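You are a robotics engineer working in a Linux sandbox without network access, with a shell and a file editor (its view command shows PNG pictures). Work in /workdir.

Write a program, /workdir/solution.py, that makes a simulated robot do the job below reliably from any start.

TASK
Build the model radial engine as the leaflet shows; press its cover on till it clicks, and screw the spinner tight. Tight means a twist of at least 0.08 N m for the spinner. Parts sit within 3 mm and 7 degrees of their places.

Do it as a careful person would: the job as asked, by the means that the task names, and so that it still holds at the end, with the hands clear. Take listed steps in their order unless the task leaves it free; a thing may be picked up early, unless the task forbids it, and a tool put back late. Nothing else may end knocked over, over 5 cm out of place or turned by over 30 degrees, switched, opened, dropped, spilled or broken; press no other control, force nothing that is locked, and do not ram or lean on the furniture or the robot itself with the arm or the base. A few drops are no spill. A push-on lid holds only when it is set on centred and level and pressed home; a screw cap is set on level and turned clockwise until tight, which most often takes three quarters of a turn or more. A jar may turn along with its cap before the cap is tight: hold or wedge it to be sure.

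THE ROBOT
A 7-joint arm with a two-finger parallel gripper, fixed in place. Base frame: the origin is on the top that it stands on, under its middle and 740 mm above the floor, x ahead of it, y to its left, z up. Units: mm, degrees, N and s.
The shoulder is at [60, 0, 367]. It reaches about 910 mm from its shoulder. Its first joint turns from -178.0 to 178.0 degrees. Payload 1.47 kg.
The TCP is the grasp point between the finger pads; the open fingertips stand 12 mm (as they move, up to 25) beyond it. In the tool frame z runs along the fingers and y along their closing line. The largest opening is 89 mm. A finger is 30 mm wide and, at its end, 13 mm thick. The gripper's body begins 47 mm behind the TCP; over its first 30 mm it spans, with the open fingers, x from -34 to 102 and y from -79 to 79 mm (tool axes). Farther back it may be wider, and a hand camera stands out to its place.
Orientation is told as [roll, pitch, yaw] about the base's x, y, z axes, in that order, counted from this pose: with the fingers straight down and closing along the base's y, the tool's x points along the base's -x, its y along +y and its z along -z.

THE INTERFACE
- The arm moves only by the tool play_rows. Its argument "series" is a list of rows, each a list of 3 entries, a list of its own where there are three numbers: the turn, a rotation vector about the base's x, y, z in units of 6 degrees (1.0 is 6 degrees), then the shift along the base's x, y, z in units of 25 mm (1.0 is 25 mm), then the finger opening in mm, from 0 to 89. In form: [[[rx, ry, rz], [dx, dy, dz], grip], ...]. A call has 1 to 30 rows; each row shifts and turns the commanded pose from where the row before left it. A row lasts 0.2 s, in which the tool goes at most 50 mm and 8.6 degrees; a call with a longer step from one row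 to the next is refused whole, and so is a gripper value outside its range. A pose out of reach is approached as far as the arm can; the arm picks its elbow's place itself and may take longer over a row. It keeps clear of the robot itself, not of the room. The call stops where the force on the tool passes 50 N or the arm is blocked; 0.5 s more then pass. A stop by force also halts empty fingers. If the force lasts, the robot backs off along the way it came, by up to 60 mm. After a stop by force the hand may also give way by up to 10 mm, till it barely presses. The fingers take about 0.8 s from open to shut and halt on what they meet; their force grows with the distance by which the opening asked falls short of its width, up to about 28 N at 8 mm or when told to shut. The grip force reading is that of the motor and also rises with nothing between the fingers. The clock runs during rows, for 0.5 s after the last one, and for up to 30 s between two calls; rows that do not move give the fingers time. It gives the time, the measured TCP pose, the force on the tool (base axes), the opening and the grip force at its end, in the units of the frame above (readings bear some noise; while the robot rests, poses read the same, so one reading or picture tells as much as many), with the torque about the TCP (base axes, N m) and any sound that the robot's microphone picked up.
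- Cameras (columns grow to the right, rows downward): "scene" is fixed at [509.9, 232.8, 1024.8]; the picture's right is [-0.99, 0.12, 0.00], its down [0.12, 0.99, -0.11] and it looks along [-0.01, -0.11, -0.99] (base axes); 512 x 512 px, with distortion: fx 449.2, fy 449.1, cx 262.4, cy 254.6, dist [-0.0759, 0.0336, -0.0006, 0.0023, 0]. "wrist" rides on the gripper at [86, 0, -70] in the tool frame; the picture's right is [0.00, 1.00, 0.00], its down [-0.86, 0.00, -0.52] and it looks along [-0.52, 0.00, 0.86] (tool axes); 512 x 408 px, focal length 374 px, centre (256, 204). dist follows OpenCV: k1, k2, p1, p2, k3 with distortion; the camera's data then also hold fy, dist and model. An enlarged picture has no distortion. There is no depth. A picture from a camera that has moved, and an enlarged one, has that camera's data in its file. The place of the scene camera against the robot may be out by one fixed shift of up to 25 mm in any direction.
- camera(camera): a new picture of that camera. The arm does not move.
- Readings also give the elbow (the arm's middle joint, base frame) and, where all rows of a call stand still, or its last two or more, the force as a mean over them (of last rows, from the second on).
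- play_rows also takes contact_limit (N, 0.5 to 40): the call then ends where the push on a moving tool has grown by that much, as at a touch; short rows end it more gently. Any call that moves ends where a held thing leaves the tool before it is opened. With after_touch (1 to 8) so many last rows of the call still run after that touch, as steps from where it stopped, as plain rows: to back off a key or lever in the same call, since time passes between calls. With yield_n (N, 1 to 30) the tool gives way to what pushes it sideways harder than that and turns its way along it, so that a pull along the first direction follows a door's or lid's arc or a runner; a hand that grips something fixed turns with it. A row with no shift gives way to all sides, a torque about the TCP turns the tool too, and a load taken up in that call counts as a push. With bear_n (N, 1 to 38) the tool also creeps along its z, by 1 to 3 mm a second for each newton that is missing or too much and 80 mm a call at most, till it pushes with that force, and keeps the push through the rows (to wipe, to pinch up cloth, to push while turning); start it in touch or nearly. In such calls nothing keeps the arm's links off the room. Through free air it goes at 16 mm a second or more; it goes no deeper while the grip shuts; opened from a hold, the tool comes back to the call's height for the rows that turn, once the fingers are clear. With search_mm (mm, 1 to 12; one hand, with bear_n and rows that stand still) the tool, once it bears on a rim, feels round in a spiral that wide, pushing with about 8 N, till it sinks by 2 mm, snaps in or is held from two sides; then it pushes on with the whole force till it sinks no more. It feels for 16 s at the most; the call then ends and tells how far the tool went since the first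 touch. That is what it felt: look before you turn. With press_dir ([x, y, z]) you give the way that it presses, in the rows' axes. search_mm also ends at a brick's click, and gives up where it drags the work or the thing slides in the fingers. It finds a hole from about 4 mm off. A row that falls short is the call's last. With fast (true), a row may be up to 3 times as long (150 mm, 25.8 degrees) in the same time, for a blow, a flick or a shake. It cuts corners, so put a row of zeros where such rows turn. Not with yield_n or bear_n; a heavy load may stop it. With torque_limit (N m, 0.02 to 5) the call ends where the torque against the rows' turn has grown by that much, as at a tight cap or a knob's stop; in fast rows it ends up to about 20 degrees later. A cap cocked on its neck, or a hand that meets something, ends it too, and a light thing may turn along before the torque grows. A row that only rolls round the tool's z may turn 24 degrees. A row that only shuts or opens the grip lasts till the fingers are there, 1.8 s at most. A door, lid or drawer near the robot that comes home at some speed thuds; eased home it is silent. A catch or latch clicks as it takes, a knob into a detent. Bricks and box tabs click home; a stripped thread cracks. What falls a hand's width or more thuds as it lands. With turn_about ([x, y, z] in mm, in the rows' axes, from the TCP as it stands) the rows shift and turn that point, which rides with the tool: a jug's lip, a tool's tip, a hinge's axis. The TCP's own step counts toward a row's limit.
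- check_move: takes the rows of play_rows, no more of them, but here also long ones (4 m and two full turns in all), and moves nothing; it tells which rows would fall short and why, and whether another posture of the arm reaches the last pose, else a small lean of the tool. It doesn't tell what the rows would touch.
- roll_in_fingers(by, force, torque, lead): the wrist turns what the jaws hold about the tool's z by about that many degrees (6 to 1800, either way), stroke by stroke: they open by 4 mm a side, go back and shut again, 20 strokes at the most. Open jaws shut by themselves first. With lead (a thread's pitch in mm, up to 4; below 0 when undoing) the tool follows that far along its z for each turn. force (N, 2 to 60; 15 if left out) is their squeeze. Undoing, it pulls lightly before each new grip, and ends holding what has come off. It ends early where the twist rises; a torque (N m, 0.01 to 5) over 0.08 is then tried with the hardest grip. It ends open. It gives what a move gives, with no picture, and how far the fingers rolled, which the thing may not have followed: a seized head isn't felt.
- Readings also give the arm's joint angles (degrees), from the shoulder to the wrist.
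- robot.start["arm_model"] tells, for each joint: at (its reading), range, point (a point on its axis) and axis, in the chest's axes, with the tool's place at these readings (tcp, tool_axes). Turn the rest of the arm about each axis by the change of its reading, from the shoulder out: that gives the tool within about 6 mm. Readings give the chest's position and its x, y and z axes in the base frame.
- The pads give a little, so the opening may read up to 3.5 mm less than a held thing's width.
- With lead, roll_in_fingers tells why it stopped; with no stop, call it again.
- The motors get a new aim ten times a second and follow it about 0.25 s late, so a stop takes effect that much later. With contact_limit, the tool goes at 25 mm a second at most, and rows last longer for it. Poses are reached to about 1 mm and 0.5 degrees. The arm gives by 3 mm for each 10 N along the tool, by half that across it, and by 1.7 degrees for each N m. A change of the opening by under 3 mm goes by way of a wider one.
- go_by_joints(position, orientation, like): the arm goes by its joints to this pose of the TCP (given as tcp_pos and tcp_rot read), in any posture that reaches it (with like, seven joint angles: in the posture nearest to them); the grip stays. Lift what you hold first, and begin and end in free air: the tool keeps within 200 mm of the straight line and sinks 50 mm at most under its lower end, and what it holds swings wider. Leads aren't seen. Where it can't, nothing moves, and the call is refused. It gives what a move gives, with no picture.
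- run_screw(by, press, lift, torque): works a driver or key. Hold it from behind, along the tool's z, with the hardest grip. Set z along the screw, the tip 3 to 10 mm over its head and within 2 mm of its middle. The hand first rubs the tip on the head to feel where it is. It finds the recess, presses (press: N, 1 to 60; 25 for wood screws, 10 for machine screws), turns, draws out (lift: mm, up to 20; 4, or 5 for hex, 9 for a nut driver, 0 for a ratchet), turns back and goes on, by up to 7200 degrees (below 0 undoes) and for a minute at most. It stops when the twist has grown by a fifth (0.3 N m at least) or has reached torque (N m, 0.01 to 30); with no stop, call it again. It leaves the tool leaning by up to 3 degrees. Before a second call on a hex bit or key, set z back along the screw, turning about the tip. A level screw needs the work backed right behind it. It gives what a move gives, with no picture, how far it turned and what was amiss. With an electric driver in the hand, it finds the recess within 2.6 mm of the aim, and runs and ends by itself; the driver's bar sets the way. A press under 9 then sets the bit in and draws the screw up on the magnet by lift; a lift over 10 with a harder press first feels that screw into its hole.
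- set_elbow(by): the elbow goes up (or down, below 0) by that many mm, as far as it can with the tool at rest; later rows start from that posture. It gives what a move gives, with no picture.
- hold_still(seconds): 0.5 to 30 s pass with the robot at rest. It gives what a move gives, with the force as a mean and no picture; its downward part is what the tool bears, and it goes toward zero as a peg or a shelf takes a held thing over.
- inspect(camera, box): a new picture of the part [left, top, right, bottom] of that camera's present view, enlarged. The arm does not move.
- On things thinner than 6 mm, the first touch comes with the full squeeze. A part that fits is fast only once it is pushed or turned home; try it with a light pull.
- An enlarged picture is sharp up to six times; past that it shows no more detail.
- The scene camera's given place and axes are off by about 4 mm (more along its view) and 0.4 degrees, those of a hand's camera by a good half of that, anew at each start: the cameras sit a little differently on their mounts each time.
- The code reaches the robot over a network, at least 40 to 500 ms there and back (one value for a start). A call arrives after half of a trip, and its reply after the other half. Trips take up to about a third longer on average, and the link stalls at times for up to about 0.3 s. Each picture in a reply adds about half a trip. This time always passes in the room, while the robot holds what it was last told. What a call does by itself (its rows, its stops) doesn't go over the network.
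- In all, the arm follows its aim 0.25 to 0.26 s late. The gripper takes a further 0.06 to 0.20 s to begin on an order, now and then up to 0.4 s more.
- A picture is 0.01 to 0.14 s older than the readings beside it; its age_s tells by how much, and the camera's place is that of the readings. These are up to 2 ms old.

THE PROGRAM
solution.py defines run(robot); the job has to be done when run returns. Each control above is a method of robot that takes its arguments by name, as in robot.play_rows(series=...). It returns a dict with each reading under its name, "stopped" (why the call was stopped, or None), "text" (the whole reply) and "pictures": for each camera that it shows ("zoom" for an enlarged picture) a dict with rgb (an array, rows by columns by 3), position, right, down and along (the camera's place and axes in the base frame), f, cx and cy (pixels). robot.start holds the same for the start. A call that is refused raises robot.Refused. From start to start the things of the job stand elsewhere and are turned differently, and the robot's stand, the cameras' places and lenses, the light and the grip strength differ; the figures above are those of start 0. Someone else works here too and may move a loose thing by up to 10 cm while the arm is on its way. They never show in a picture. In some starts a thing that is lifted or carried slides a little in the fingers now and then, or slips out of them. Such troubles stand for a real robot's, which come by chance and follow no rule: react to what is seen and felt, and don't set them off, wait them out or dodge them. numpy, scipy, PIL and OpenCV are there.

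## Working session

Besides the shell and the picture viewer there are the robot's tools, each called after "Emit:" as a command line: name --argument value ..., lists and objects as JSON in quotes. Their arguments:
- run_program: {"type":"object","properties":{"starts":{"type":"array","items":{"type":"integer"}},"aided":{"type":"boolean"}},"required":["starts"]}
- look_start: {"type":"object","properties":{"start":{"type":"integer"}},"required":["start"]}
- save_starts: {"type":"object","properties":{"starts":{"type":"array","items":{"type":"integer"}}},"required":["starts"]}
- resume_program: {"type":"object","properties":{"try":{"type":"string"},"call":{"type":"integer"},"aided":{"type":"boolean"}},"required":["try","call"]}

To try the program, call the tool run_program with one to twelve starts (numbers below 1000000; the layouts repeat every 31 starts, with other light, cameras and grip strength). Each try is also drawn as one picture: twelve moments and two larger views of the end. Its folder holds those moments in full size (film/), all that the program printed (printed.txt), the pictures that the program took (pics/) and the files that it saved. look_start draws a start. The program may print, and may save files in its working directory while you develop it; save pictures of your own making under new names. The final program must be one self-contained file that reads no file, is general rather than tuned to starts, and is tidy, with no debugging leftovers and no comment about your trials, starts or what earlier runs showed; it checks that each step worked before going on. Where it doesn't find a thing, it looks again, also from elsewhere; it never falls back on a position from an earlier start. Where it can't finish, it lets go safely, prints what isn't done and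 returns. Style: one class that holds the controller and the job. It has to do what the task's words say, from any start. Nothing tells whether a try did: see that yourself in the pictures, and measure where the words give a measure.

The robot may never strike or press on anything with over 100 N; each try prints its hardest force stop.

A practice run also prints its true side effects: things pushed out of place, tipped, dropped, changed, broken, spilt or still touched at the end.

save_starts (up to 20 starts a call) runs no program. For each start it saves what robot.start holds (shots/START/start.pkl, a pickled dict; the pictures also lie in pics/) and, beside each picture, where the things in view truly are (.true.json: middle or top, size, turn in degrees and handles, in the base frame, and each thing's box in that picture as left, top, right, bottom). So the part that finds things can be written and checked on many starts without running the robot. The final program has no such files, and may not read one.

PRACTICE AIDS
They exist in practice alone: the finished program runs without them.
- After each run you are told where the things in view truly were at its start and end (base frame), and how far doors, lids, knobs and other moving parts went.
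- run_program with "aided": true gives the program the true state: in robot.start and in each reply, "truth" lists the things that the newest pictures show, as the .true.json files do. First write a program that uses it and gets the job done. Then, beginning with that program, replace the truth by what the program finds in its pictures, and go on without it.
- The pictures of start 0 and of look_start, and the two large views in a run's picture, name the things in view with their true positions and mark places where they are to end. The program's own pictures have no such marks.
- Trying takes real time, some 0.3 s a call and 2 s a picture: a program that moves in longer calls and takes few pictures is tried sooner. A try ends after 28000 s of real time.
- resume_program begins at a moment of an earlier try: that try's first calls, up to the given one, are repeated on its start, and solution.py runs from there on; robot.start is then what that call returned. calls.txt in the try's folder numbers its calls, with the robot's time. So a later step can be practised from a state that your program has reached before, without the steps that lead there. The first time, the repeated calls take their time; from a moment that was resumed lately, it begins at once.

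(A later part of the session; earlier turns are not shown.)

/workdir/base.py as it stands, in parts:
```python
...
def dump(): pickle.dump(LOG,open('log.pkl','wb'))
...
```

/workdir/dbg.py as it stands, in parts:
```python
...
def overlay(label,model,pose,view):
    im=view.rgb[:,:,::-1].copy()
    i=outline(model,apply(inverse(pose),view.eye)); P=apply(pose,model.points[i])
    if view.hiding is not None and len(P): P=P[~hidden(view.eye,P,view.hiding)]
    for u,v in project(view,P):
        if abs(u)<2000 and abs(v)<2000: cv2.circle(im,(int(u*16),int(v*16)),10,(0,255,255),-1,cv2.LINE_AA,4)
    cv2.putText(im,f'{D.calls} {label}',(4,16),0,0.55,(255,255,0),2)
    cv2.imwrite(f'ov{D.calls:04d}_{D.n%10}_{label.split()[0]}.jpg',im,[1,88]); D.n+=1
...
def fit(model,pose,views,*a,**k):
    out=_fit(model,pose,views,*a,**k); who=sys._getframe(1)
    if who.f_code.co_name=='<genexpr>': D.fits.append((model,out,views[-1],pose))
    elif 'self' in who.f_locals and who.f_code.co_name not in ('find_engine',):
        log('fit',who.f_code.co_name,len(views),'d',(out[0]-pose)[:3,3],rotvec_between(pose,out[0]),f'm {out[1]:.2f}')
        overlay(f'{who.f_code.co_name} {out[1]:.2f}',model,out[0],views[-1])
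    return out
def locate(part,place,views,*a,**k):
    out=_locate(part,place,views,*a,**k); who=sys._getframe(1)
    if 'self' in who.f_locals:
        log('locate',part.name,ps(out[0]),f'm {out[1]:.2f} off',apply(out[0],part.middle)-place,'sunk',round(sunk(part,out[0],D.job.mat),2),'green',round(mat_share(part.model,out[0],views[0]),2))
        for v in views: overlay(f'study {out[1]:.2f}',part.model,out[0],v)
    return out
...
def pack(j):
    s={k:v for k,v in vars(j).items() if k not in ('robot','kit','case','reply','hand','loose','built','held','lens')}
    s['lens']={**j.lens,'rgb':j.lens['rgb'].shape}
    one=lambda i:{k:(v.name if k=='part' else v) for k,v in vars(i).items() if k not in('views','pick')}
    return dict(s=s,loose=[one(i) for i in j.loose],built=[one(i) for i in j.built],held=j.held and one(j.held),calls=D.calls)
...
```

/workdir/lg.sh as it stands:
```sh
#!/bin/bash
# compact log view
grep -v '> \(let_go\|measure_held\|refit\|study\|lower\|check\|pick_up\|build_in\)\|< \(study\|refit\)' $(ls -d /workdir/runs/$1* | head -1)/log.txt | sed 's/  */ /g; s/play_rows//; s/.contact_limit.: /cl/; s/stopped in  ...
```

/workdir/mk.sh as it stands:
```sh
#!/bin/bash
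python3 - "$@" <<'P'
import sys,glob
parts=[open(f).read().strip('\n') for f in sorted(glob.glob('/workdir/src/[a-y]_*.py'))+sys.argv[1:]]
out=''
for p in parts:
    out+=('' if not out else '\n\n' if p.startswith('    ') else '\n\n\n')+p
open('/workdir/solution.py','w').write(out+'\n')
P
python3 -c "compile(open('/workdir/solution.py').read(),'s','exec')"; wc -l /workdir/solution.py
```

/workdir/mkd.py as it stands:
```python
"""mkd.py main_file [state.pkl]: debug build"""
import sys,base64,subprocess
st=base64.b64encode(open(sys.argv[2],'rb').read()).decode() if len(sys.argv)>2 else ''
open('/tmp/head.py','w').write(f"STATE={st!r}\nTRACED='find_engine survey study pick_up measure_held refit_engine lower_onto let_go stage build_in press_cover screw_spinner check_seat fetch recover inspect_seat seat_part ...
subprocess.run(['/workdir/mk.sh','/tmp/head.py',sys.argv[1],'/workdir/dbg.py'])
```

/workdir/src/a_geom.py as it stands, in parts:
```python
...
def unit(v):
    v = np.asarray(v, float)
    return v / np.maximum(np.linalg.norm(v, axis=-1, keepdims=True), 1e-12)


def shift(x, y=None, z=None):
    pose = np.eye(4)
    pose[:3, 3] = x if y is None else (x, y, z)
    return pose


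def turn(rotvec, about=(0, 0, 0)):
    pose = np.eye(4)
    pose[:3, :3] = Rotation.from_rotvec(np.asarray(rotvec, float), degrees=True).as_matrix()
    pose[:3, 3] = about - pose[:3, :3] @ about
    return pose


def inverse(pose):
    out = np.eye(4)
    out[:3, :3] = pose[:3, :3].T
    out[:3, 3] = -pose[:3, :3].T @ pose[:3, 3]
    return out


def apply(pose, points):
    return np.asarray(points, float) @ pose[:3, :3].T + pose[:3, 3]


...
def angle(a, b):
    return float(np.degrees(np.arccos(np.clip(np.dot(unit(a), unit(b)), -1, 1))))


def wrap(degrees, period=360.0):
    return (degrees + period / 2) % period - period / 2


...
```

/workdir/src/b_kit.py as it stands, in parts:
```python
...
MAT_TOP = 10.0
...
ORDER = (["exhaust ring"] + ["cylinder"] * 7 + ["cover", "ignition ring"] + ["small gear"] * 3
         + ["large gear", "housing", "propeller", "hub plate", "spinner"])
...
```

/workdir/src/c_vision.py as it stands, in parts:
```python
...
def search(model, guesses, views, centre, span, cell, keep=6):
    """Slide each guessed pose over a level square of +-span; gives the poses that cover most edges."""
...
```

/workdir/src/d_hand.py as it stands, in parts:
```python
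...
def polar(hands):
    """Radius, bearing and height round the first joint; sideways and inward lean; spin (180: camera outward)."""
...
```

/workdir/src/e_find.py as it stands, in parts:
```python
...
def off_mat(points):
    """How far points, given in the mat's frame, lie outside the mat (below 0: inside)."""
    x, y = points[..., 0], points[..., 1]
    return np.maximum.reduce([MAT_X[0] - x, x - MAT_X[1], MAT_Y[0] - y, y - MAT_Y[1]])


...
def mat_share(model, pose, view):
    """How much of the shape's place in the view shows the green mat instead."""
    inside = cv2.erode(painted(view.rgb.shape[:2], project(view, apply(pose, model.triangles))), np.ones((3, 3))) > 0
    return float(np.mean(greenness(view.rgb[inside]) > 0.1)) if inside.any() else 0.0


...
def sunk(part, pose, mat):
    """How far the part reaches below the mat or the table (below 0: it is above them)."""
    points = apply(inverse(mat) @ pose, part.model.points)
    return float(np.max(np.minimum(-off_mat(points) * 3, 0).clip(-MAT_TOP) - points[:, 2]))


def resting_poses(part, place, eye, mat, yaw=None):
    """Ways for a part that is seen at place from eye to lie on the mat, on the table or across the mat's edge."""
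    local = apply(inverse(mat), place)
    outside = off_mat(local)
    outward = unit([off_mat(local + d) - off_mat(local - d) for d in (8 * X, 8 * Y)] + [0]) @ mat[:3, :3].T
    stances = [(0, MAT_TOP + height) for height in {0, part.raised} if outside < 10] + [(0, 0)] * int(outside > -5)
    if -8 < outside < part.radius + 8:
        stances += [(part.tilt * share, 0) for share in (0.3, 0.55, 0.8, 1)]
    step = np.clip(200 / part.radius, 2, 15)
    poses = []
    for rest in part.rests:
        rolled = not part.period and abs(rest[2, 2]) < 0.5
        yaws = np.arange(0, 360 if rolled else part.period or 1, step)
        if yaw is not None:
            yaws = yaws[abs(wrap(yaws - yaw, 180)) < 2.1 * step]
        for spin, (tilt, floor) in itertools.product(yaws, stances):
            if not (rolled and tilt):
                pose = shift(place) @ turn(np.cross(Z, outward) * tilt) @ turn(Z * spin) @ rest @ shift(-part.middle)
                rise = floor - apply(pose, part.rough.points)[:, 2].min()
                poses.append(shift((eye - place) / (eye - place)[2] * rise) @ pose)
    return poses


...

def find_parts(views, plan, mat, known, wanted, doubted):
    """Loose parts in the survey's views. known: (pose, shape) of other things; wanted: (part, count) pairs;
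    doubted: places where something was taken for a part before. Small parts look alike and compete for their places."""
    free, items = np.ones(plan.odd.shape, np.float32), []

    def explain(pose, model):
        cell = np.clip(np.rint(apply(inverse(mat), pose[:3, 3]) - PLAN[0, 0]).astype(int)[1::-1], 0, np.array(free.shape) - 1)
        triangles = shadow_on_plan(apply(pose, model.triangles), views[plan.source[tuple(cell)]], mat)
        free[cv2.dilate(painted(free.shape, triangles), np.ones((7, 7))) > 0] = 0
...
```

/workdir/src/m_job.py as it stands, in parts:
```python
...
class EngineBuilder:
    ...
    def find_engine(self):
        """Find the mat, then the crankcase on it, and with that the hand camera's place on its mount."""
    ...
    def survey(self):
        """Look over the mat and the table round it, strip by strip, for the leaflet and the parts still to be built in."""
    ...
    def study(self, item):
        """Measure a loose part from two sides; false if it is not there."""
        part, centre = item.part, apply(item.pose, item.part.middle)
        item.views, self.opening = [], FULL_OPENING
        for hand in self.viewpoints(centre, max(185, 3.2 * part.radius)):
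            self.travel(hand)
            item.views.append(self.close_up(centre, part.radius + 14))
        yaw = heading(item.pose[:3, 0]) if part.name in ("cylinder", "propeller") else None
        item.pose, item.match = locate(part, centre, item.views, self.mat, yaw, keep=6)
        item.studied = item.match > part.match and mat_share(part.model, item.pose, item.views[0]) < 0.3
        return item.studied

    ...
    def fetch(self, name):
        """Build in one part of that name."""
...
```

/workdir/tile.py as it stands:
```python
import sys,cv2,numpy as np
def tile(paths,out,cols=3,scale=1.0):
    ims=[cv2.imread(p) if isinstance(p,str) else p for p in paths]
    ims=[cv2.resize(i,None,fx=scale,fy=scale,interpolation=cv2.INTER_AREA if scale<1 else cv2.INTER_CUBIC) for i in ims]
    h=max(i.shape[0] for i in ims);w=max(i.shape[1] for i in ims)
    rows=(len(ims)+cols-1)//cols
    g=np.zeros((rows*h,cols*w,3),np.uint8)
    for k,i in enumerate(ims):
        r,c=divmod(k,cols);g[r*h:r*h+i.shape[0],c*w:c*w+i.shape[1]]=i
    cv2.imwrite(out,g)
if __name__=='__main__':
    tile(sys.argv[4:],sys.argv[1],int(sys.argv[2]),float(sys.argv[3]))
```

View /tmp/t.png

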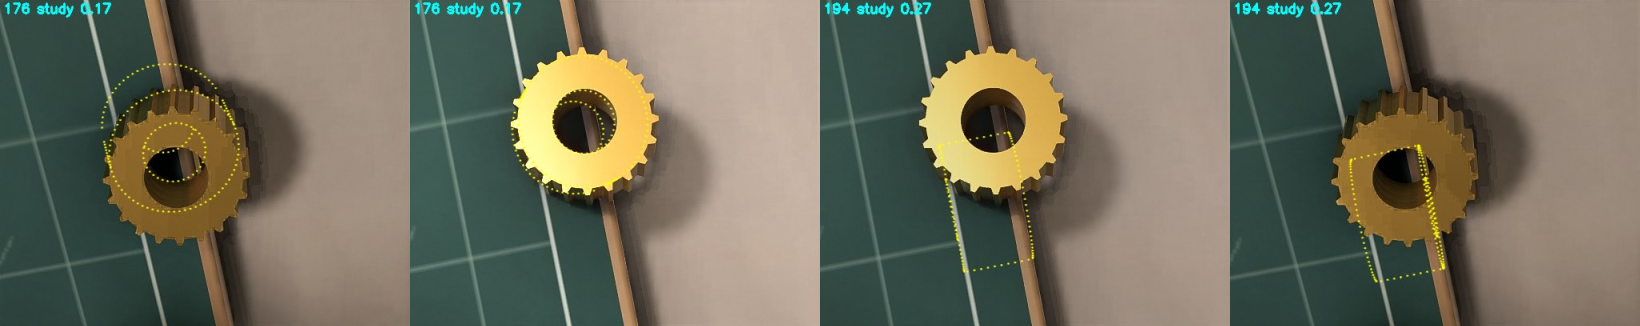

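```bash
cd /workdir && python3 - <<'EOF'
s=open('src/e_find.py').read()
a=s.index('def resting_poses('); b=s.index('def find_parts(')
s=s[:a]+'''def resting_poses(part, rest, place, eye, mat, yaw=None):
    """Ways for a part that is seen at place from eye to lie on the mat, on the table or across the mat's edge."""
    local = apply(inverse(mat), place)
    outside = off_mat(local)
    outward = unit([off_mat(local + d) - off_mat(local - d) for d in (8 * X, 8 * Y)] + [0]) @ mat[:3, :3].T
    rolled = not part.period and abs(rest[2, 2]) < 0.5
    stances = [(0, MAT_TOP + height) for height in {0, part.raised} if outside < 12] + [(0, 0)] * int(outside > -8)
    if -10 < outside < part.radius + 10 and not rolled:
        stances += [(part.tilt * share, 0) for share in (0.3, 0.55, 0.8, 1)]
    step = np.clip(200 / part.radius, 2, 15)
    yaws = np.arange(0, 360 if rolled else part.period or 1, step)
    if yaw is not None:
        yaws = yaws[abs(wrap(yaws - yaw, 180)) < 2.1 * step]
    poses = []
    for spin, (tilt, floor) in itertools.product(yaws, stances):
        pose = shift(place) @ turn(np.cross(Z, outward) * tilt) @ turn(Z * spin) @ rest @ shift(-part.middle)
        rise = floor - apply(pose, part.rough.points)[:, 2].min()
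        poses.append(shift((eye - place) / (eye - place)[2] * rise) @ pose)
    return poses


def locate(part, place, views, mat, yaw=None, span=9, keep=2):
    """The best pose of a lying part near place in these views, and its match."""
    cell = np.clip(part.radius / 25, 0.7, 1.2)
    belief = np.diag([0, 0, 1, 0.1, 0.1, 0]) if len(views) == 1 else np.diag([0, 0, 0.1, 0.01, 0.01, 0])
    fits = []
    for rest in part.rests:
        guesses = resting_poses(part, rest, place, views[0].eye, mat, yaw)
        poses = search(part.rough, guesses, views, apply(guesses[0], part.middle), span, cell, keep * (1 + (rest[2, 2] > 0.5)))
        fits += [fit(part.model, pose, views, prior=(pose, belief)) for pose in poses]
    return max(fits, key=lambda entry: entry[1] - 0.01 * abs(sunk(part, entry[0], mat) + part.raised)
               - 0.4 * mat_share(part.rough, entry[0], views[0]) - 0.1 * (entry[0][2, 2] < 0.5 and not part.period))


'''+s[b:]
open('src/e_find.py','w').write(s)
s=open('src/m_job.py').read()
s=s.replace("item.views, self.mat, yaw, keep=6)","item.views, self.mat, yaw, 15, 3)")
open('src/m_job.py','w').write(s)
s=open('dbg.py').read()
s=s.replace("""        for v in views: overlay(""","""        pickle.dump(dict(name=part.name,place=place,args=a,views=[(v.picture,v.hiding) for v in views],err=D.job.camera_error,out=out),open(f'study{D.calls:04d}.pkl','wb'))
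        for v in views: overlay(""")
open('dbg.py','w').write(s)
EOF
cat > main2.py <<'EOF'
def main(j):
    for name in ORDER[8:9]+ORDER[13:18]: j.fetch(name)
EOF
python3 mkd.py main2.py runs/010_start0/state0021.pkl
```

```text
1526 /workdir/solution.py
```

Emit:
resume_program --try "010_start0" --call 21

```text
start 0: the program ran to its end; ended at 421 s after 206 calls; force stops 0; side effects: none; picture: runs/024_start0/film.png
truly, at the start (base frame, mm): exhaust ring middle [774.0, -77.0, 16.0], turned 169.0 degrees; finned cylinder middle [486.0, 175.0, 21.0], turned 170.0 degrees; finned cylinder middle [243.0, -38.0, 21.0], turned 33.0 degrees; finned cylinder middle [454.0, 235.0, 11.0], turned 164.0 degrees; finned cylinder middle [354.0, 166.0, 21.0], turned 123.0 degrees; finned cylinder middle [365.0, 10.0, 21.0], turned -29.0 degrees; finned cylinder middle [330.0, 72.0, 21.0], turned 167.0 degrees; finned cylinder middle [274.0, 170.0, 21.0], turned 166.0 degrees; ignition ring middle [594.0, 207.0, 16.0], turned -167.0 degrees; large gear middle [653.0, -113.0, 15.0], turned -135.0 degrees; small gear middle [407.0, 184.0, 15.0], turned 51.0 degrees; small gear middle [437.0, 132.0, 15.0], turned 147.0 degrees; small gear middle [673.0, -68.0, 15.0], turned -165.0 degrees; gear housing middle [683.0, 111.0, 22.0], turned 90.0 degrees; propeller middle [330.0, -87.0, 16.0], turned 180.0 degrees; hub plate middle [526.0, -65.0, 19.0], turned 180.0 degrees
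truly, at the end (base frame, mm): exhaust ring middle [774.0, -77.0, 16.0], turned 169.0 degrees; finned cylinder middle [486.0, 175.0, 21.0], turned 170.0 degrees; finned cylinder middle [243.0, -38.0, 21.0], turned 33.0 degrees; finned cylinder middle [454.0, 235.0, 11.0], turned 164.0 degrees; finned cylinder middle [354.0, 166.0, 21.0], turned 123.0 degrees; finned cylinder middle [365.0, 10.0, 21.0], turned -29.0 degrees; finned cylinder middle [330.0, 72.0, 21.0], turned 167.0 degrees; finned cylinder middle [274.0, 170.0, 21.0], turned 166.0 degrees; ignition ring middle [594.0, 207.0, 16.0], turned -167.0 degrees; small gear middle [407.0, 184.0, 15.0], turned 51.0 degrees; small gear middle [437.0, 132.0, 15.0], turned 147.0 degrees; small gear middle [673.0, -68.0, 15.0], turned -164.0 degrees; gear housing middle [521.0, 70.0, 88.0], turned 87.0 degrees; propeller middle [520.0, 70.0, 105.0], turned -180.0 degrees; hub plate middle [520.0, 70.0, 112.0], turned 170.0 degrees; crankcase cover middle [520.0, 70.0, 77.0], turned 59.0 degrees
the fingers missed the housing
built 6 robot t 420.3 real 642 calls 227
```

```bash
cd /workdir && ./lg.sh 024 600 | grep -v '^ \|^$' | sed -n '/fetch large/,$p' | grep -v 'refit\|fit pick' | cut -c1-420 | head -90
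```

```text
[55 87.5] > fetch large gear
[61 94.2] locate large gear [652.35 -113.22 10.04] yaw 0.6 tilt 0.2 m 0.45 off [1.23 3.79 9.66] sunk -0.0 green 0.0
[61 94.2] plan large gear final cost 2.0 (0.3) w18.3 o11 [603. -11. 39. -0. -0. 176.] [465. 9. 115. -0. 0. 186.] tcp in part [0. 0. 28.59] cam [-1. 0. 0.] t2.0
[68 109.3] picked w 18.8 [-33 47 27 94 -28 46 21]
[71 112.8] hfit [-0.36 0.23 0.01] [-0. 0.01 -0.01] 0.45
[71 112.8] hfit [-0.2 0.28 0.25] [-0.03 0.2 -0.01] 0.47
[75 120.8]  22 {cl6} | p [518.5, 69.4, 115.9] F [3.8, 1.0, 1.0] w 18.8 
[75 120.8] < lower_onto 0.38322708584416887
[82 127.9] SEAT [-0.01 -0.08 0.12] yaw -0.1 tilt 0.6 [0.41, 0.41, 0.09, 0.09]
[82 127.9] > fetch housing
[88 134.0] locate housing [682.36 110.82 9.33] yaw -6.4 tilt 0.5 m 0.59 off [-0.45 0.38 -0.45] sunk 0.91 green 0.0
[88 134.0] plan housing final cost 0.0 (0.0) w58.8 o11 [632. 10. 33. -0. -0. 178.] [465. 9. 100. -0. 0. 186.] tcp in part [0. 0. 24.02] cam [-1. 0. 0.] t0.6
[96 147.5] !! pick_up Trouble('the fingers missed the housing')
[96 147.5] > survey
[108 157.7] exhau 774,-78 t0 m65; ignit 594,205 t16 m63; prope 330,-88 t0 m76; housi 740,141 t1 m59; spinn 609,-85 t1 m79; cylin 330,72 t1 m44; cylin 354,165 t1 m43; cylin 275,170 t2 m41; cylin 455,235 t2 m42; cylin 363,10 t4 m45; cylin 487,175 t1 m39; cylin 242,-38 t1 m33; hub p 526,-66 t9 m89; small 673,-69 t3 m56; small 436,133 t11 m55; small 407,183 t2 m54
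[114 184.1] locate housing [739.82 141.77 9.98] yaw 0.5 tilt 0.1 m 0.69 off [-0.22 0.29 0.09] sunk 0.08 green 0.01
[114 184.1] plan housing final cost 0.4 (0.3) w58.8 o11 [691. 12. 35. 1. -10. 184.] [461. 9. 101. 1. -10. 186.] tcp in part [3.22 0. 25.24] cam [-0.98 0. 0.17] t0.3
[121 196.1] picked w 58.4 [-14 60 36 79 -42 44 18]
[124 199.3] hfit [-0.57 0.07 -0.07] [-0.07 -0.03 0.21] 0.52
[124 199.3] hfit [-0.4 0.06 0.18] [-0.17 -0.25 0.06] 0.55
[129 206.8]  25 {cl6} | STOP12 p [515.8, 69.2, 135.9] F [0.5, -0.4, -0.2] w 58.4 
[130 208.1]  3 {} | p [516.0, 67.9, 133.7] F [0.2, 1.1, -0.4] w 58.4 mean force: [0.06, 0.19, -0.11]
[131 209.9]  13 {cl6} | STOP6 p [515.0, 68.1, 123.0] F [1.4, 0.1, 0.2] w 58.4 
[132 211.2]  3 {} | p [514.7, 68.7, 120.4] F [2.0, 1.4, 0.8] w 58.4 mean force: [2.0, 1.36, 0.74]
[133 213.9]  9 {cl6} | STOP9 p [516.2, 68.8, 101.3] F [-0.8, -1.2, 0.7] w 58.4 
[133 213.9] < lower_onto 0.6012048365363114
[140 220.3] SEAT [-0.23 -0.12 -0.24] yaw -0.5 tilt 0.2 [0.68, 0.7, 0.12, 0.12]
[140 220.3] > fetch propeller
[146 227.8] locate propeller [329.36 -87.12 9.67] yaw -179.9 tilt 0.1 m 0.76 off [-0.54 0.63 0.45] sunk 0.36 green 0.0
[146 227.8] plan propeller final cost 0.1 (0.0) w23.9 o11 [283. -18. 37. -0. 0. 186.] [465. 9. 126. -0. 0. 159.] tcp in part [0. 0. 27.06] cam [-0.98 0.21 0.] t0.6
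[153 241.8] picked w 23.7 [-77 2 57 166 -8 13 -1]
[156 245.6] hfit [-0.73 -0.23 0.01] [-0. 0.01 -0.12] 0.57
[156 245.6] hfit [-0.71 -0.24 0.07] [-0.01 0.1 -0.1] 0.57
[160 253.1]  17 {cl6} | STOP17 p [520.0, 70.4, 125.2] F [0.0, -0.2, -0.1] w 23.7 
[160 253.1] < lower_onto -0.30102474467301477
[167 259.4] SEAT [-0.03 -0.5 0.13] yaw 0.4 tilt 1.0 [0.71, 0.71, 0.71, 0.7]
[167 259.4] > fetch hub plate
[173 266.2] locate hub plate [525.32 -64.96 16.77] yaw 6.7 tilt 2.5 m 0.65 off [-0.82 0.84 0.08] sunk -6.19 green 0.02
[173 266.2] plan hub plate final cost 0.4 (0.4) w25.8 o11 [469. -8. 44. 2. -1. 225.] [465. 9. 137. -0. 0. 186.] tcp in part [0. 0. 26.92] cam [-1. 0. 0.] t0.6
[180 280.0] picked w 25.7 [17 52 -43 94 -134 -52 99]
[183 282.9] hfit [-0.68 0.01 -0.01] [0. -0.02 0.] 0.44
[183 282.9] hfit [-0.58 -0.04 0.14] [0.4 -1.08 0.01] 0.49
[186 288.3]  14 {cl6} | p [519.3, 70.1, 135.9] F [-1.2, 0.0, 2.1] w 25.7 
[186 288.3] < lower_onto 0.06414163503652048
[193 294.4] SEAT [0.02 -0.44 0.18] yaw 0.0 tilt 0.4 [0.57, 0.57, 0.56, 0.15]
[193 294.4] > fetch spinner
[199 301.2] locate spinner [608.4 -84.09 9.37] yaw 0.1 tilt 1.1 m 0.51 off [-0.84 0.18 -0.62] sunk 0.89 green 0.0
[199 301.2] plan spinner final cost 0.2 (0.1) w25.9 o11 [554. -9. 36. 1. -1. 234.] [465. 9. 141. -0. 0. 186.] tcp in part [0. 0. 27.01] cam [-1. 0. 0.] t0.6
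[206 315.4] picked w 25.5 [8 72 -46 57 -132 -67 102]
[209 318.4] hfit [-0.68 -0.16 0.01] [-0. -0.01 -0.01] 0.63
[209 318.4] hfit [-0.43 -0.11 -0.01] [0.39 -1.61 -0.01] 0.70
[213 324.7]  13 {cl6} | STOP13 p [520.8, 70.1, 143.9] F [-2.8, -0.9, 1.9] w 25.5 
[214 326.1]  3 {} | p [520.9, 70.1, 143.9] F [-6.5, -1.1, 5.2] w 25.5 mean force: [-6.94, -1.6, 5.71]
[215 327.4]  3 {} | p [520.9, 70.1, 143.9] F [-4.5, -2.3, 5.8] w 25.5 mean force: [-4.73, -1.73, 5.14]
[216 328.7]  3 {} | p [520.8, 70.1, 143.9] F [0.6, -0.6, 4.9] w 25.5 mean force: [0.7, -0.69, 3.99]
[217 330.0]  3 {} | p [520.8, 70.1, 143.9] F [1.3, 0.1, 4.1] w 25.5 mean force: [0.38, -0.36, 4.41]
[218 331.3]  3 {} | p [520.7, 70.1, 143.9] F [-0.4, -0.6, 3.5] w 25.5 mean force: [0.52, -0.8, 3.9]
[218 331.3] < lower_onto 3.4438482770542436
[218 331.3] > screw_spinner
[219 379.1] roll_in_fingers 0 {'by': 720, 'force': 15, 'torque': 0.12, 'lead': 2} | p [520.1, 69.8, 141.8] F [-0.3, -0.2, -0.4] w 38.4 mean force: [0.17, -0.13, -0.63] fingers rolled: 720.0 strokes: 5
[220 413.8] roll_in_fingers 0 {'by': 720, 'force': 15, 'torque': 0.12, 'lead': 2} | the twist at the wrist rose to the torqu p [520.1, 69.5, 141.1] F [0.3, 1.0, 0.3] w 38.4 mean force: [-0.1, 0.19, 0.08] fingers rolled: 341.0 strokes: 4 stopped: the twist at the wrist rose to the torque asked for
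[227 420.3] SEAT [-0.02 -0.09 0.61] yaw 0.3 tilt 0.1 [0.65, 0.65, 0.65, 0.11]
```

```bash
cd /workdir/runs/024_start0 && python3 ../../tile.py /tmp/t.png 4 0.8 ov0082*seat.jpg ov0140*seat.jpg ov0167*seat.jpg ov0193*seat.jpg ov0209*held.jpg ov0227*seat.jpg ov0226*.jpg $(ls film/* | tail -1); ls film
```

```text
00_40s.png
01_56s.png
02_76s.png
03_88s.png
04_105s.png
05_128s.png
06_152s.png
07_200s.png
08_238s.png
09_268s.png
10_315s.png
11_421s.png
```

View /tmp/t.png

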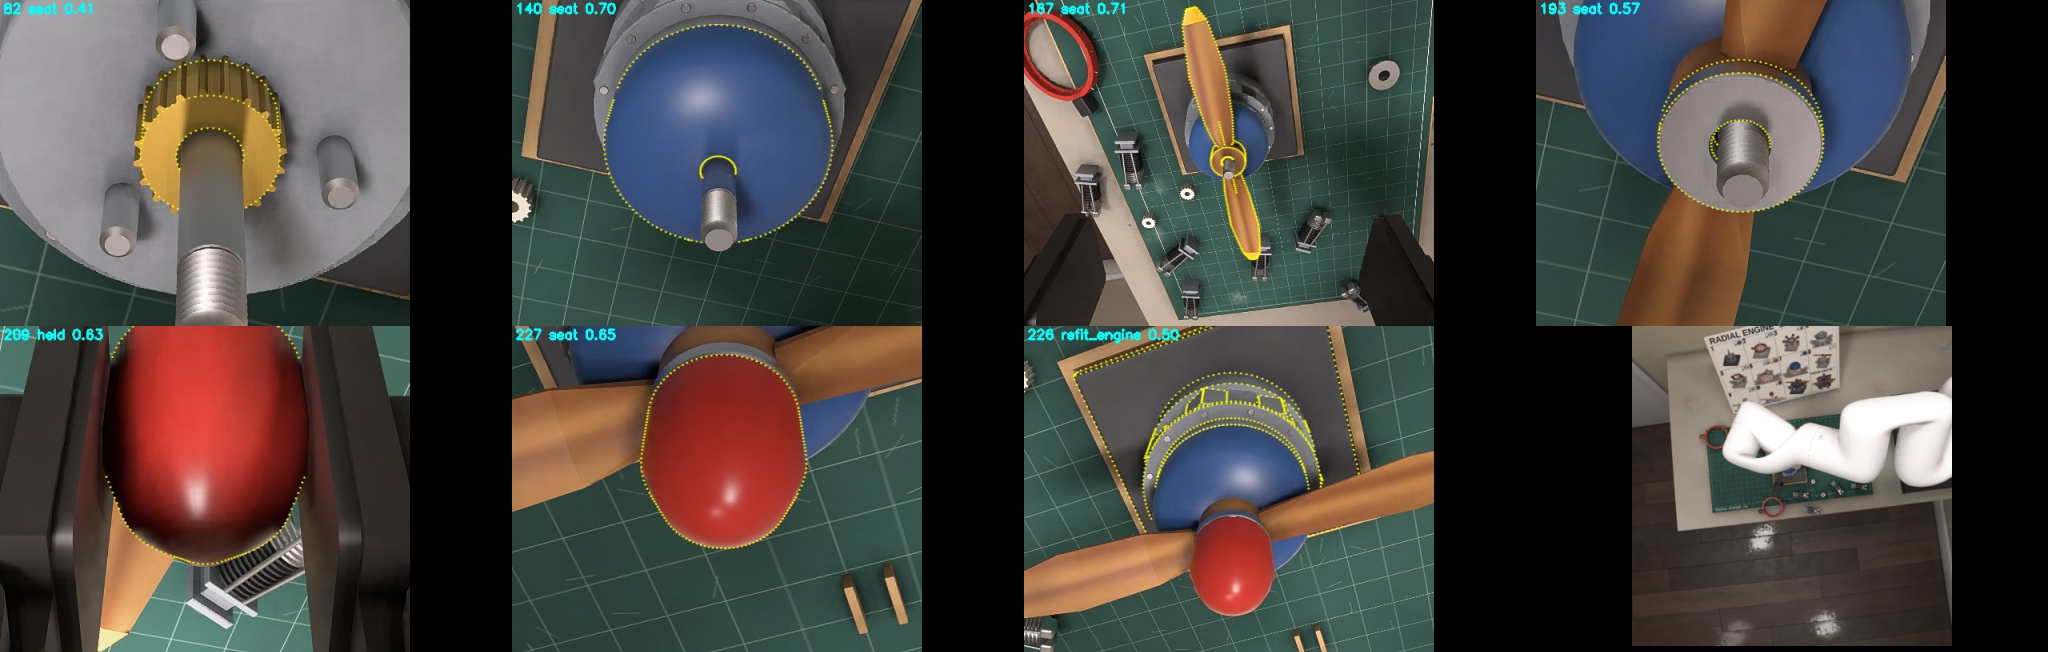

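```bash
cd /workdir
cat > main3.py <<'EOF'
def main(j):
    j.find_engine(); j.survey()
    pickle.dump(pack(j),open('surveyed.pkl','wb'))
    for i in list(j.loose):
        r=polar(i.pose)[0]; o=off_mat(apply(inverse(j.mat),i.middle))
        if (angle(i.pose[:3,2],Z)>15 or o>-8 or r<190 or r>720) and not (i.part.name in('exhaust ring','propeller','cover','housing') and angle(i.pose[:3,2],Z)<4):
            try: j.study(i)
            except Trouble: pass
    pickle.dump(pack(j),open('studied.pkl','wb'))
EOF
python3 mkd.py main3.py
```

```text
1533 /workdir/solution.py
```

Emit:
run_program --starts '[32,33,34,35,36,37,38,39]'

```text
start 32: the program ran to its end; ended at 132 s after 66 calls; force stops 0; side effects: none; picture: runs/025_start32/film.png
truly, at the start (base frame, mm): exhaust ring middle [839.0, 26.0, 13.0], turned -47.0 degrees; finned cylinder middle [413.0, 137.0, 21.0], turned 103.0 degrees; finned cylinder middle [428.0, 277.0, 11.0], turned 173.0 degrees; finned cylinder middle [317.0, 199.0, 21.0], turned -51.0 degrees; finned cylinder middle [494.0, 237.0, 21.0], turned 64.0 degrees; finned cylinder middle [245.0, 232.0, 21.0], turned 161.0 degrees; finned cylinder middle [314.0, 117.0, 21.0], turned -167.0 degrees; finned cylinder middle [221.0, 63.0, 21.0], turned -10.0 degrees; ignition ring middle [825.0, 185.0, 15.0], turned 101.0 degrees; large gear middle [617.0, 273.0, 5.0], turned -19.0 degrees; small gear middle [491.0, -59.0, 15.0], turned 158.0 degrees; small gear middle [556.0, 206.0, 15.0], turned 157.0 degrees; small gear middle [608.0, 227.0, 15.0], turned -114.0 degrees; gear housing middle [720.0, 213.0, 22.0], turned -180.0 degrees; propeller middle [330.0, -37.0, 16.0], turned -180.0 degrees; hub plate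 middle [526.0, -15.0, 19.0], turned -180.0 degrees
truly, at the end (base frame, mm): exhaust ring middle [839.0, 26.0, 13.0], turned -47.0 degrees; finned cylinder middle [413.0, 137.0, 21.0], turned 103.0 degrees; finned cylinder middle [428.0, 277.0, 11.0], turned 173.0 degrees; finned cylinder middle [317.0, 199.0, 21.0], turned -51.0 degrees; finned cylinder middle [494.0, 237.0, 21.0], turned 64.0 degrees; finned cylinder middle [245.0, 232.0, 21.0], turned 161.0 degrees; finned cylinder middle [314.0, 117.0, 21.0], turned -167.0 degrees; finned cylinder middle [221.0, 63.0, 21.0], turned -10.0 degrees; ignition ring middle [825.0, 185.0, 15.0], turned 101.0 degrees; large gear middle [617.0, 273.0, 5.0], turned -19.0 degrees; small gear middle [491.0, -59.0, 15.0], turned 158.0 degrees; small gear middle [556.0, 206.0, 15.0], turned 157.0 degrees; small gear middle [608.0, 227.0, 15.0], turned -114.0 degrees; gear housing middle [720.0, 213.0, 22.0], turned -180.0 degrees; propeller middle [330.0, -37.0, 16.0], turned -180.0 degrees; hub plate middle [526.0, -15.0, 19.0], turned -180.0 degrees
built 0 robot t 131.5 real 238 calls 66

start 33: the program ran to its end; ended at 134 s after 79 calls; force stops 0; side effects: none; picture: runs/025_start33/film.png
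truly, at the start (base frame, mm): exhaust ring middle [692.0, -53.0, 16.0], turned 180.0 degrees; finned cylinder middle [379.0, 3.0, 21.0], turned -67.0 degrees; finned cylinder middle [179.0, 26.0, 21.0], turned 100.0 degrees; finned cylinder middle [356.0, 126.0, 21.0], turned -55.0 degrees; finned cylinder middle [509.0, 188.0, 21.0], turned -65.0 degrees; finned cylinder middle [159.0, 122.0, 17.0], turned 163.0 degrees; finned cylinder middle [307.0, 223.0, 11.0], turned 19.0 degrees; finned cylinder middle [462.0, -146.0, 11.0], turned 8.0 degrees; ignition ring middle [794.0, 65.0, 12.0], turned -80.0 degrees; large gear middle [393.0, 188.0, 15.0], turned 86.0 degrees; small gear middle [670.0, 187.0, 15.0], turned 55.0 degrees; small gear middle [807.0, -27.0, 5.0], turned 170.0 degrees; small gear middle [620.0, 168.0, 15.0], turned -7.0 degrees; gear housing middle [761.0, 196.0, 19.0], turned -38.0 degrees; propeller middle [280.0, -87.0, 16.0], turned 180.0 degrees; hub plate middle [476.0, -65.0, 19.0], turned 180.0 degrees
truly, at the end (base frame, mm): exhaust ring middle [692.0, -53.0, 16.0], turned 180.0 degrees; finned cylinder middle [379.0, 3.0, 21.0], turned -67.0 degrees; finned cylinder middle [179.0, 26.0, 21.0], turned 100.0 degrees; finned cylinder middle [356.0, 126.0, 21.0], turned -55.0 degrees; finned cylinder middle [509.0, 188.0, 21.0], turned -65.0 degrees; finned cylinder middle [159.0, 122.0, 17.0], turned 163.0 degrees; finned cylinder middle [307.0, 223.0, 11.0], turned 19.0 degrees; finned cylinder middle [462.0, -146.0, 11.0], turned 8.0 degrees; ignition ring middle [794.0, 65.0, 12.0], turned -80.0 degrees; large gear middle [393.0, 188.0, 15.0], turned 86.0 degrees; small gear middle [670.0, 187.0, 15.0], turned 55.0 degrees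; small gear middle [807.0, -27.0, 5.0], turned 170.0 degrees; small gear middle [620.0, 168.0, 15.0], turned -7.0 degrees; gear housing middle [761.0, 196.0, 19.0], turned -38.0 degrees; propeller middle [280.0, -87.0, 16.0], turned 180.0 degrees; spinner middle [442.0, 238.0, 14.0], turned 79.0 degrees
built 0 robot t 134.1 real 243 calls 79

start 34: the program ran to its end; ended at 105 s after 54 calls; force stops 0; side effects: none; picture: runs/025_start34/film.png
truly, at the start (base frame, mm): exhaust ring middle [692.0, -53.0, 16.0], turned -180.0 degrees; finned cylinder middle [574.0, 197.0, 21.0], turned -122.0 degrees; finned cylinder middle [565.0, 69.0, 21.0], turned 71.0 degrees; finned cylinder middle [498.0, 178.0, 21.0], turned -82.0 degrees; finned cylinder middle [247.0, 136.0, 21.0], turned 17.0 degrees; finned cylinder middle [389.0, -94.0, 21.0], turned -11.0 degrees; finned cylinder middle [163.0, 82.0, 19.0], turned -33.0 degrees; finned cylinder middle [256.0, 223.0, 17.0], turned -78.0 degrees; ignition ring middle [702.0, 67.0, 16.0], turned -180.0 degrees; large gear middle [330.0, 54.0, 15.0], turned -40.0 degrees; small gear middle [600.0, 148.0, 15.0], turned -92.0 degrees; small gear middle [293.0, 18.0, 15.0], turned -12.0 degrees; small gear middle [674.0, 222.0, 5.0], turned -129.0 degrees; gear housing middle [753.0, 159.0, 22.0], turned 140.0 degrees; propeller middle [275.0, -41.0, 16.0], turned 178.0 degrees; hub plate middle [476.0, -65.0, 19.0], turned -180.0 degrees
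truly, at the end (base frame, mm): exhaust ring middle [692.0, -53.0, 16.0], turned -180.0 degrees; finned cylinder middle [574.0, 197.0, 21.0], turned -122.0 degrees; finned cylinder middle [498.0, 178.0, 21.0], turned -82.0 degrees; finned cylinder middle [247.0, 136.0, 21.0], turned 17.0 degrees; finned cylinder middle [163.0, 82.0, 19.0], turned -33.0 degrees; finned cylinder middle [256.0, 223.0, 17.0], turned -78.0 degrees; ignition ring middle [702.0, 67.0, 16.0], turned -180.0 degrees; large gear middle [330.0, 54.0, 15.0], turned -40.0 degrees; small gear middle [600.0, 148.0, 15.0], turned -92.0 degrees; small gear middle [293.0, 18.0, 15.0], turned -12.0 degrees; small gear middle [674.0, 222.0, 5.0], turned -129.0 degrees; gear housing middle [753.0, 159.0, 22.0], turned 140.0 degrees; propeller middle [275.0, -41.0, 16.0], turned 178.0 degrees; crankcase cover middle [558.0, -67.0, 21.0], turned -180.0 degrees; crankcase middle [470.0, 70.0, 68.0], turned -180.0 degrees; engine kit board middle [470.0, 45.0, 9.0], turned -180.0 degrees
built 0 robot t 104.4 real 210 calls 54

start 35: the program ran to its end; ended at 126 s after 66 calls; force stops 0; side effects: none; picture: runs/025_start35/film.png
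truly, at the start (base frame, mm): exhaust ring middle [759.0, 128.0, 16.0], turned 177.0 degrees; finned cylinder middle [564.0, 386.0, 21.0], turned 18.0 degrees; finned cylinder middle [266.0, 431.0, 11.0], turned -35.0 degrees; finned cylinder middle [251.0, 348.0, 21.0], turned 148.0 degrees; finned cylinder middle [172.0, 283.0, 21.0], turned 15.0 degrees; finned cylinder middle [183.0, 202.0, 21.0], turned -93.0 degrees; finned cylinder middle [447.0, 374.0, 21.0], turned -98.0 degrees; finned cylinder middle [342.0, 428.0, 11.0], turned -55.0 degrees; ignition ring middle [702.0, 267.0, 16.0], turned 180.0 degrees; large gear middle [584.0, 198.0, 15.0], turned -135.0 degrees; small gear middle [795.0, 344.0, 5.0], turned 48.0 degrees; small gear middle [386.0, 172.0, 15.0], turned -64.0 degrees; small gear middle [546.0, 204.0, 15.0], turned 166.0 degrees; gear housing middle [676.0, 417.0, 19.0], turned 99.0 degrees; propeller middle [280.0, 113.0, 16.0], turned 180.0 degrees; hub plate middle [476.0, 135.0, 19.0], turned 180.0 degrees
truly, at the end (base frame, mm): exhaust ring middle [759.0, 128.0, 16.0], turned 177.0 degrees; finned cylinder middle [564.0, 386.0, 21.0], turned 18.0 degrees; finned cylinder middle [266.0, 431.0, 11.0], turned -35.0 degrees; finned cylinder middle [251.0, 348.0, 21.0], turned 148.0 degrees; finned cylinder middle [172.0, 283.0, 21.0], turned 15.0 degrees; finned cylinder middle [183.0, 202.0, 21.0], turned -93.0 degrees; finned cylinder middle [447.0, 374.0, 21.0], turned -98.0 degrees; finned cylinder middle [342.0, 428.0, 11.0], turned -55.0 degrees; ignition ring middle [702.0, 267.0, 16.0], turned 180.0 degrees; large gear middle [584.0, 198.0, 15.0], turned -135.0 degrees; small gear middle [795.0, 344.0, 5.0], turned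 48.0 degrees; small gear middle [386.0, 172.0, 15.0], turned -64.0 degrees; small gear middle [546.0, 204.0, 15.0], turned 166.0 degrees; gear housing middle [676.0, 417.0, 19.0], turned 99.0 degrees; propeller middle [280.0, 113.0, 16.0], turned 180.0 degrees; hub plate middle [476.0, 135.0, 19.0], turned 180.0 degrees
built 0 robot t 125.5 real 227 calls 66

start 36: the program ran to its end; ended at 121 s after 66 calls; force stops 0; side effects: none; picture: runs/025_start36/film.png
truly, at the start (base frame, mm): exhaust ring middle [729.0, -19.0, 16.0], turned -4.0 degrees; finned cylinder middle [476.0, -38.0, 21.0], turned 90.0 degrees; finned cylinder middle [564.0, 279.0, 11.0], turned -172.0 degrees; finned cylinder middle [413.0, 73.0, 21.0], turned 92.0 degrees; finned cylinder middle [290.0, 26.0, 21.0], turned 102.0 degrees; finned cylinder middle [428.0, 281.0, 11.0], turned -146.0 degrees; finned cylinder middle [330.0, 280.0, 11.0], turned 27.0 degrees; finned cylinder middle [306.0, 108.0, 21.0], turned 12.0 degrees; ignition ring middle [815.0, 112.0, 16.0], turned 8.0 degrees; large gear middle [793.0, 211.0, 15.0], turned -107.0 degrees; small gear middle [639.0, 61.0, 15.0], turned 144.0 degrees; small gear middle [651.0, 251.0, 15.0], turned 168.0 degrees; small gear middle [434.0, 197.0, 15.0], turned 63.0 degrees; gear housing middle [711.0, 248.0, 22.0], turned 176.0 degrees; propeller middle [247.0, -43.0, 16.0], turned 88.0 degrees; hub plate middle [526.0, -15.0, 19.0], turned 180.0 degrees
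truly, at the end (base frame, mm): exhaust ring middle [729.0, -19.0, 16.0], turned -4.0 degrees; finned cylinder middle [476.0, -38.0, 21.0], turned 90.0 degrees; finned cylinder middle [564.0, 279.0, 11.0], turned -172.0 degrees; finned cylinder middle [413.0, 73.0, 21.0], turned 92.0 degrees; finned cylinder middle [290.0, 26.0, 21.0], turned 102.0 degrees; finned cylinder middle [428.0, 281.0, 11.0], turned -146.0 degrees; finned cylinder middle [330.0, 280.0, 11.0], turned 27.0 degrees; finned cylinder middle [306.0, 108.0, 21.0], turned 12.0 degrees; ignition ring middle [815.0, 112.0, 16.0], turned 8.0 degrees; large gear middle [793.0, 211.0, 15.0], turned -107.0 degrees; small gear middle [651.0, 251.0, 15.0], turned 168.0 degrees; small gear middle [434.0, 197.0, 15.0], turned 63.0 degrees; gear housing middle [711.0, 248.0, 22.0], turned 176.0 degrees; propeller middle [247.0, -43.0, 16.0], turned 88.0 degrees; crankcase cover middle [608.0, -17.0, 21.0], turned 180.0 degrees; spinner middle [668.0, 117.0, 24.0], turned -25.0 degrees
built 0 robot t 120.3 real 232 calls 66

start 37: the program ran to its end; ended at 135 s after 66 calls; force stops 0; side effects: none; picture: runs/025_start37/film.png
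truly, at the start (base frame, mm): exhaust ring middle [642.0, 97.0, 16.0], turned -180.0 degrees; finned cylinder middle [204.0, 115.0, 21.0], turned -42.0 degrees; finned cylinder middle [476.0, 348.0, 21.0], turned 69.0 degrees; finned cylinder middle [390.0, 50.0, 21.0], turned -90.0 degrees; finned cylinder middle [122.0, 318.0, 21.0], turned 126.0 degrees; finned cylinder middle [183.0, 264.0, 21.0], turned -116.0 degrees; finned cylinder middle [192.0, 384.0, 11.0], turned -39.0 degrees; finned cylinder middle [345.0, 116.0, 21.0], turned -10.0 degrees; ignition ring middle [722.0, 277.0, 16.0], turned -90.0 degrees; large gear middle [524.0, 387.0, 5.0], turned -51.0 degrees; small gear middle [277.0, 198.0, 15.0], turned 86.0 degrees; small gear middle [312.0, 157.0, 15.0], turned 160.0 degrees; small gear middle [565.0, 276.0, 15.0], turned 156.0 degrees; gear housing middle [602.0, 344.0, 22.0], turned 101.0 degrees; propeller middle [230.0, 63.0, 16.0], turned -180.0 degrees; hub plate middle [426.0, 85.0, 19.0], turned -180.0 degrees
truly, at the end (base frame, mm): exhaust ring middle [642.0, 97.0, 16.0], turned -180.0 degrees; finned cylinder middle [204.0, 115.0, 21.0], turned -42.0 degrees; finned cylinder middle [476.0, 348.0, 21.0], turned 69.0 degrees; finned cylinder middle [390.0, 50.0, 21.0], turned -90.0 degrees; finned cylinder middle [122.0, 318.0, 21.0], turned 126.0 degrees; finned cylinder middle [183.0, 264.0, 21.0], turned -116.0 degrees; finned cylinder middle [192.0, 384.0, 11.0], turned -39.0 degrees; finned cylinder middle [345.0, 116.0, 21.0], turned -10.0 degrees; ignition ring middle [722.0, 277.0, 16.0], turned -90.0 degrees; large gear middle [524.0, 387.0, 5.0], turned -51.0 degrees; small gear middle [565.0, 276.0, 15.0], turned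 156.0 degrees; gear housing middle [602.0, 344.0, 22.0], turned 101.0 degrees; propeller middle [230.0, 63.0, 16.0], turned -180.0 degrees; hub plate middle [426.0, 85.0, 19.0], turned -180.0 degrees; crankcase cover middle [508.0, 83.0, 21.0], turned -180.0 degrees; spinner middle [362.0, 340.0, 24.0], turned -6.0 degrees
built 0 robot t 134.5 real 247 calls 66

start 38: the program ran to its end; ended at 145 s after 77 calls; force stops 0; side effects: none; picture: runs/025_start38/film.png
truly, at the start (base frame, mm): exhaust ring middle [682.0, -31.0, 16.0], turned 179.0 degrees; finned cylinder middle [154.0, 76.0, 11.0], turned 78.0 degrees; finned cylinder middle [334.0, 112.0, 21.0], turned -180.0 degrees; finned cylinder middle [615.0, 158.0, 21.0], turned 91.0 degrees; finned cylinder middle [368.0, -33.0, 21.0], turned -117.0 degrees; finned cylinder middle [332.0, 186.0, 21.0], turned -168.0 degrees; finned cylinder middle [150.0, 198.0, 11.0], turned -94.0 degrees; finned cylinder middle [177.0, -24.0, 21.0], turned 157.0 degrees; ignition ring middle [454.0, 209.0, 15.0], turned -51.0 degrees; large gear middle [602.0, 235.0, 5.0], turned 174.0 degrees; small gear middle [698.0, -101.0, 15.0], turned -64.0 degrees; small gear middle [810.0, -74.0, 5.0], turned 37.0 degrees; small gear middle [584.0, 114.0, 15.0], turned -87.0 degrees; gear housing middle [670.0, 163.0, 22.0], turned 180.0 degrees; propeller middle [280.0, -87.0, 16.0], turned 180.0 degrees; hub plate middle [476.0, -65.0, 19.0], turned 180.0 degrees
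truly, at the end (base frame, mm): exhaust ring middle [682.0, -31.0, 16.0], turned 179.0 degrees; finned cylinder middle [154.0, 76.0, 11.0], turned 78.0 degrees; finned cylinder middle [334.0, 112.0, 21.0], turned -180.0 degrees; finned cylinder middle [615.0, 158.0, 21.0], turned 91.0 degrees; finned cylinder middle [368.0, -33.0, 21.0], turned -117.0 degrees; finned cylinder middle [332.0, 186.0, 21.0], turned -168.0 degrees; finned cylinder middle [150.0, 198.0, 11.0], turned -94.0 degrees; finned cylinder middle [177.0, -24.0, 21.0], turned 157.0 degrees; ignition ring middle [454.0, 209.0, 15.0], turned -51.0 degrees; large gear middle [602.0, 235.0, 5.0], turned 174.0 degrees; small gear middle [698.0, -101.0, 15.0], turned -64.0 degrees; small gear middle [810.0, -74.0, 5.0], turned 37.0 degrees; small gear middle [584.0, 114.0, 15.0], turned -87.0 degrees; gear housing middle [670.0, 163.0, 22.0], turned 180.0 degrees; propeller middle [280.0, -87.0, 16.0], turned 180.0 degrees; hub plate middle [476.0, -65.0, 19.0], turned 180.0 degrees
built 0 robot t 145.1 real 230 calls 77

start 39: the program ran to its end; ended at 124 s after 60 calls; force stops 0; side effects: none; picture: runs/025_start39/film.png
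truly, at the start (base frame, mm): exhaust ring middle [727.0, 27.0, 16.0], turned 6.0 degrees; finned cylinder middle [290.0, 304.0, 21.0], turned -102.0 degrees; finned cylinder middle [569.0, 111.0, 21.0], turned -3.0 degrees; finned cylinder middle [353.0, 74.0, 21.0], turned -79.0 degrees; finned cylinder middle [418.0, 64.0, 21.0], turned 148.0 degrees; finned cylinder middle [252.0, 140.0, 21.0], turned -176.0 degrees; finned cylinder middle [196.0, 90.0, 21.0], turned -95.0 degrees; finned cylinder middle [264.0, 69.0, 21.0], turned -42.0 degrees; ignition ring middle [755.0, 178.0, 16.0], turned 44.0 degrees; large gear middle [730.0, 336.0, 5.0], turned 41.0 degrees; small gear middle [593.0, 204.0, 15.0], turned 102.0 degrees; small gear middle [612.0, 303.0, 15.0], turned 153.0 degrees; small gear middle [379.0, 324.0, 5.0], turned 148.0 degrees; gear housing middle [486.0, 298.0, 22.0], turned -134.0 degrees; propeller middle [280.0, 13.0, 16.0], turned -180.0 degrees; hub plate middle [476.0, 35.0, 19.0], turned -180.0 degrees
truly, at the end (base frame, mm): exhaust ring middle [727.0, 27.0, 16.0], turned 6.0 degrees; finned cylinder middle [290.0, 304.0, 21.0], turned -102.0 degrees; finned cylinder middle [569.0, 111.0, 21.0], turned -3.0 degrees; finned cylinder middle [353.0, 74.0, 21.0], turned -79.0 degrees; finned cylinder middle [418.0, 64.0, 21.0], turned 148.0 degrees; finned cylinder middle [252.0, 140.0, 21.0], turned -176.0 degrees; finned cylinder middle [264.0, 69.0, 21.0], turned -42.0 degrees; ignition ring middle [755.0, 178.0, 16.0], turned 44.0 degrees; large gear middle [730.0, 336.0, 5.0], turned 41.0 degrees; small gear middle [593.0, 204.0, 15.0], turned 102.0 degrees; small gear middle [612.0, 303.0, 15.0], turned 153.0 degrees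; gear housing middle [486.0, 298.0, 22.0], turned -134.0 degrees; propeller middle [280.0, 13.0, 16.0], turned -180.0 degrees; hub plate middle [476.0, 35.0, 19.0], turned -180.0 degrees; crankcase cover middle [545.0, 22.0, 21.0], turned 75.0 degrees; crankcase middle [470.0, 170.0, 68.0], turned -180.0 degrees
built 0 robot t 123.7 real 222 calls 60
```

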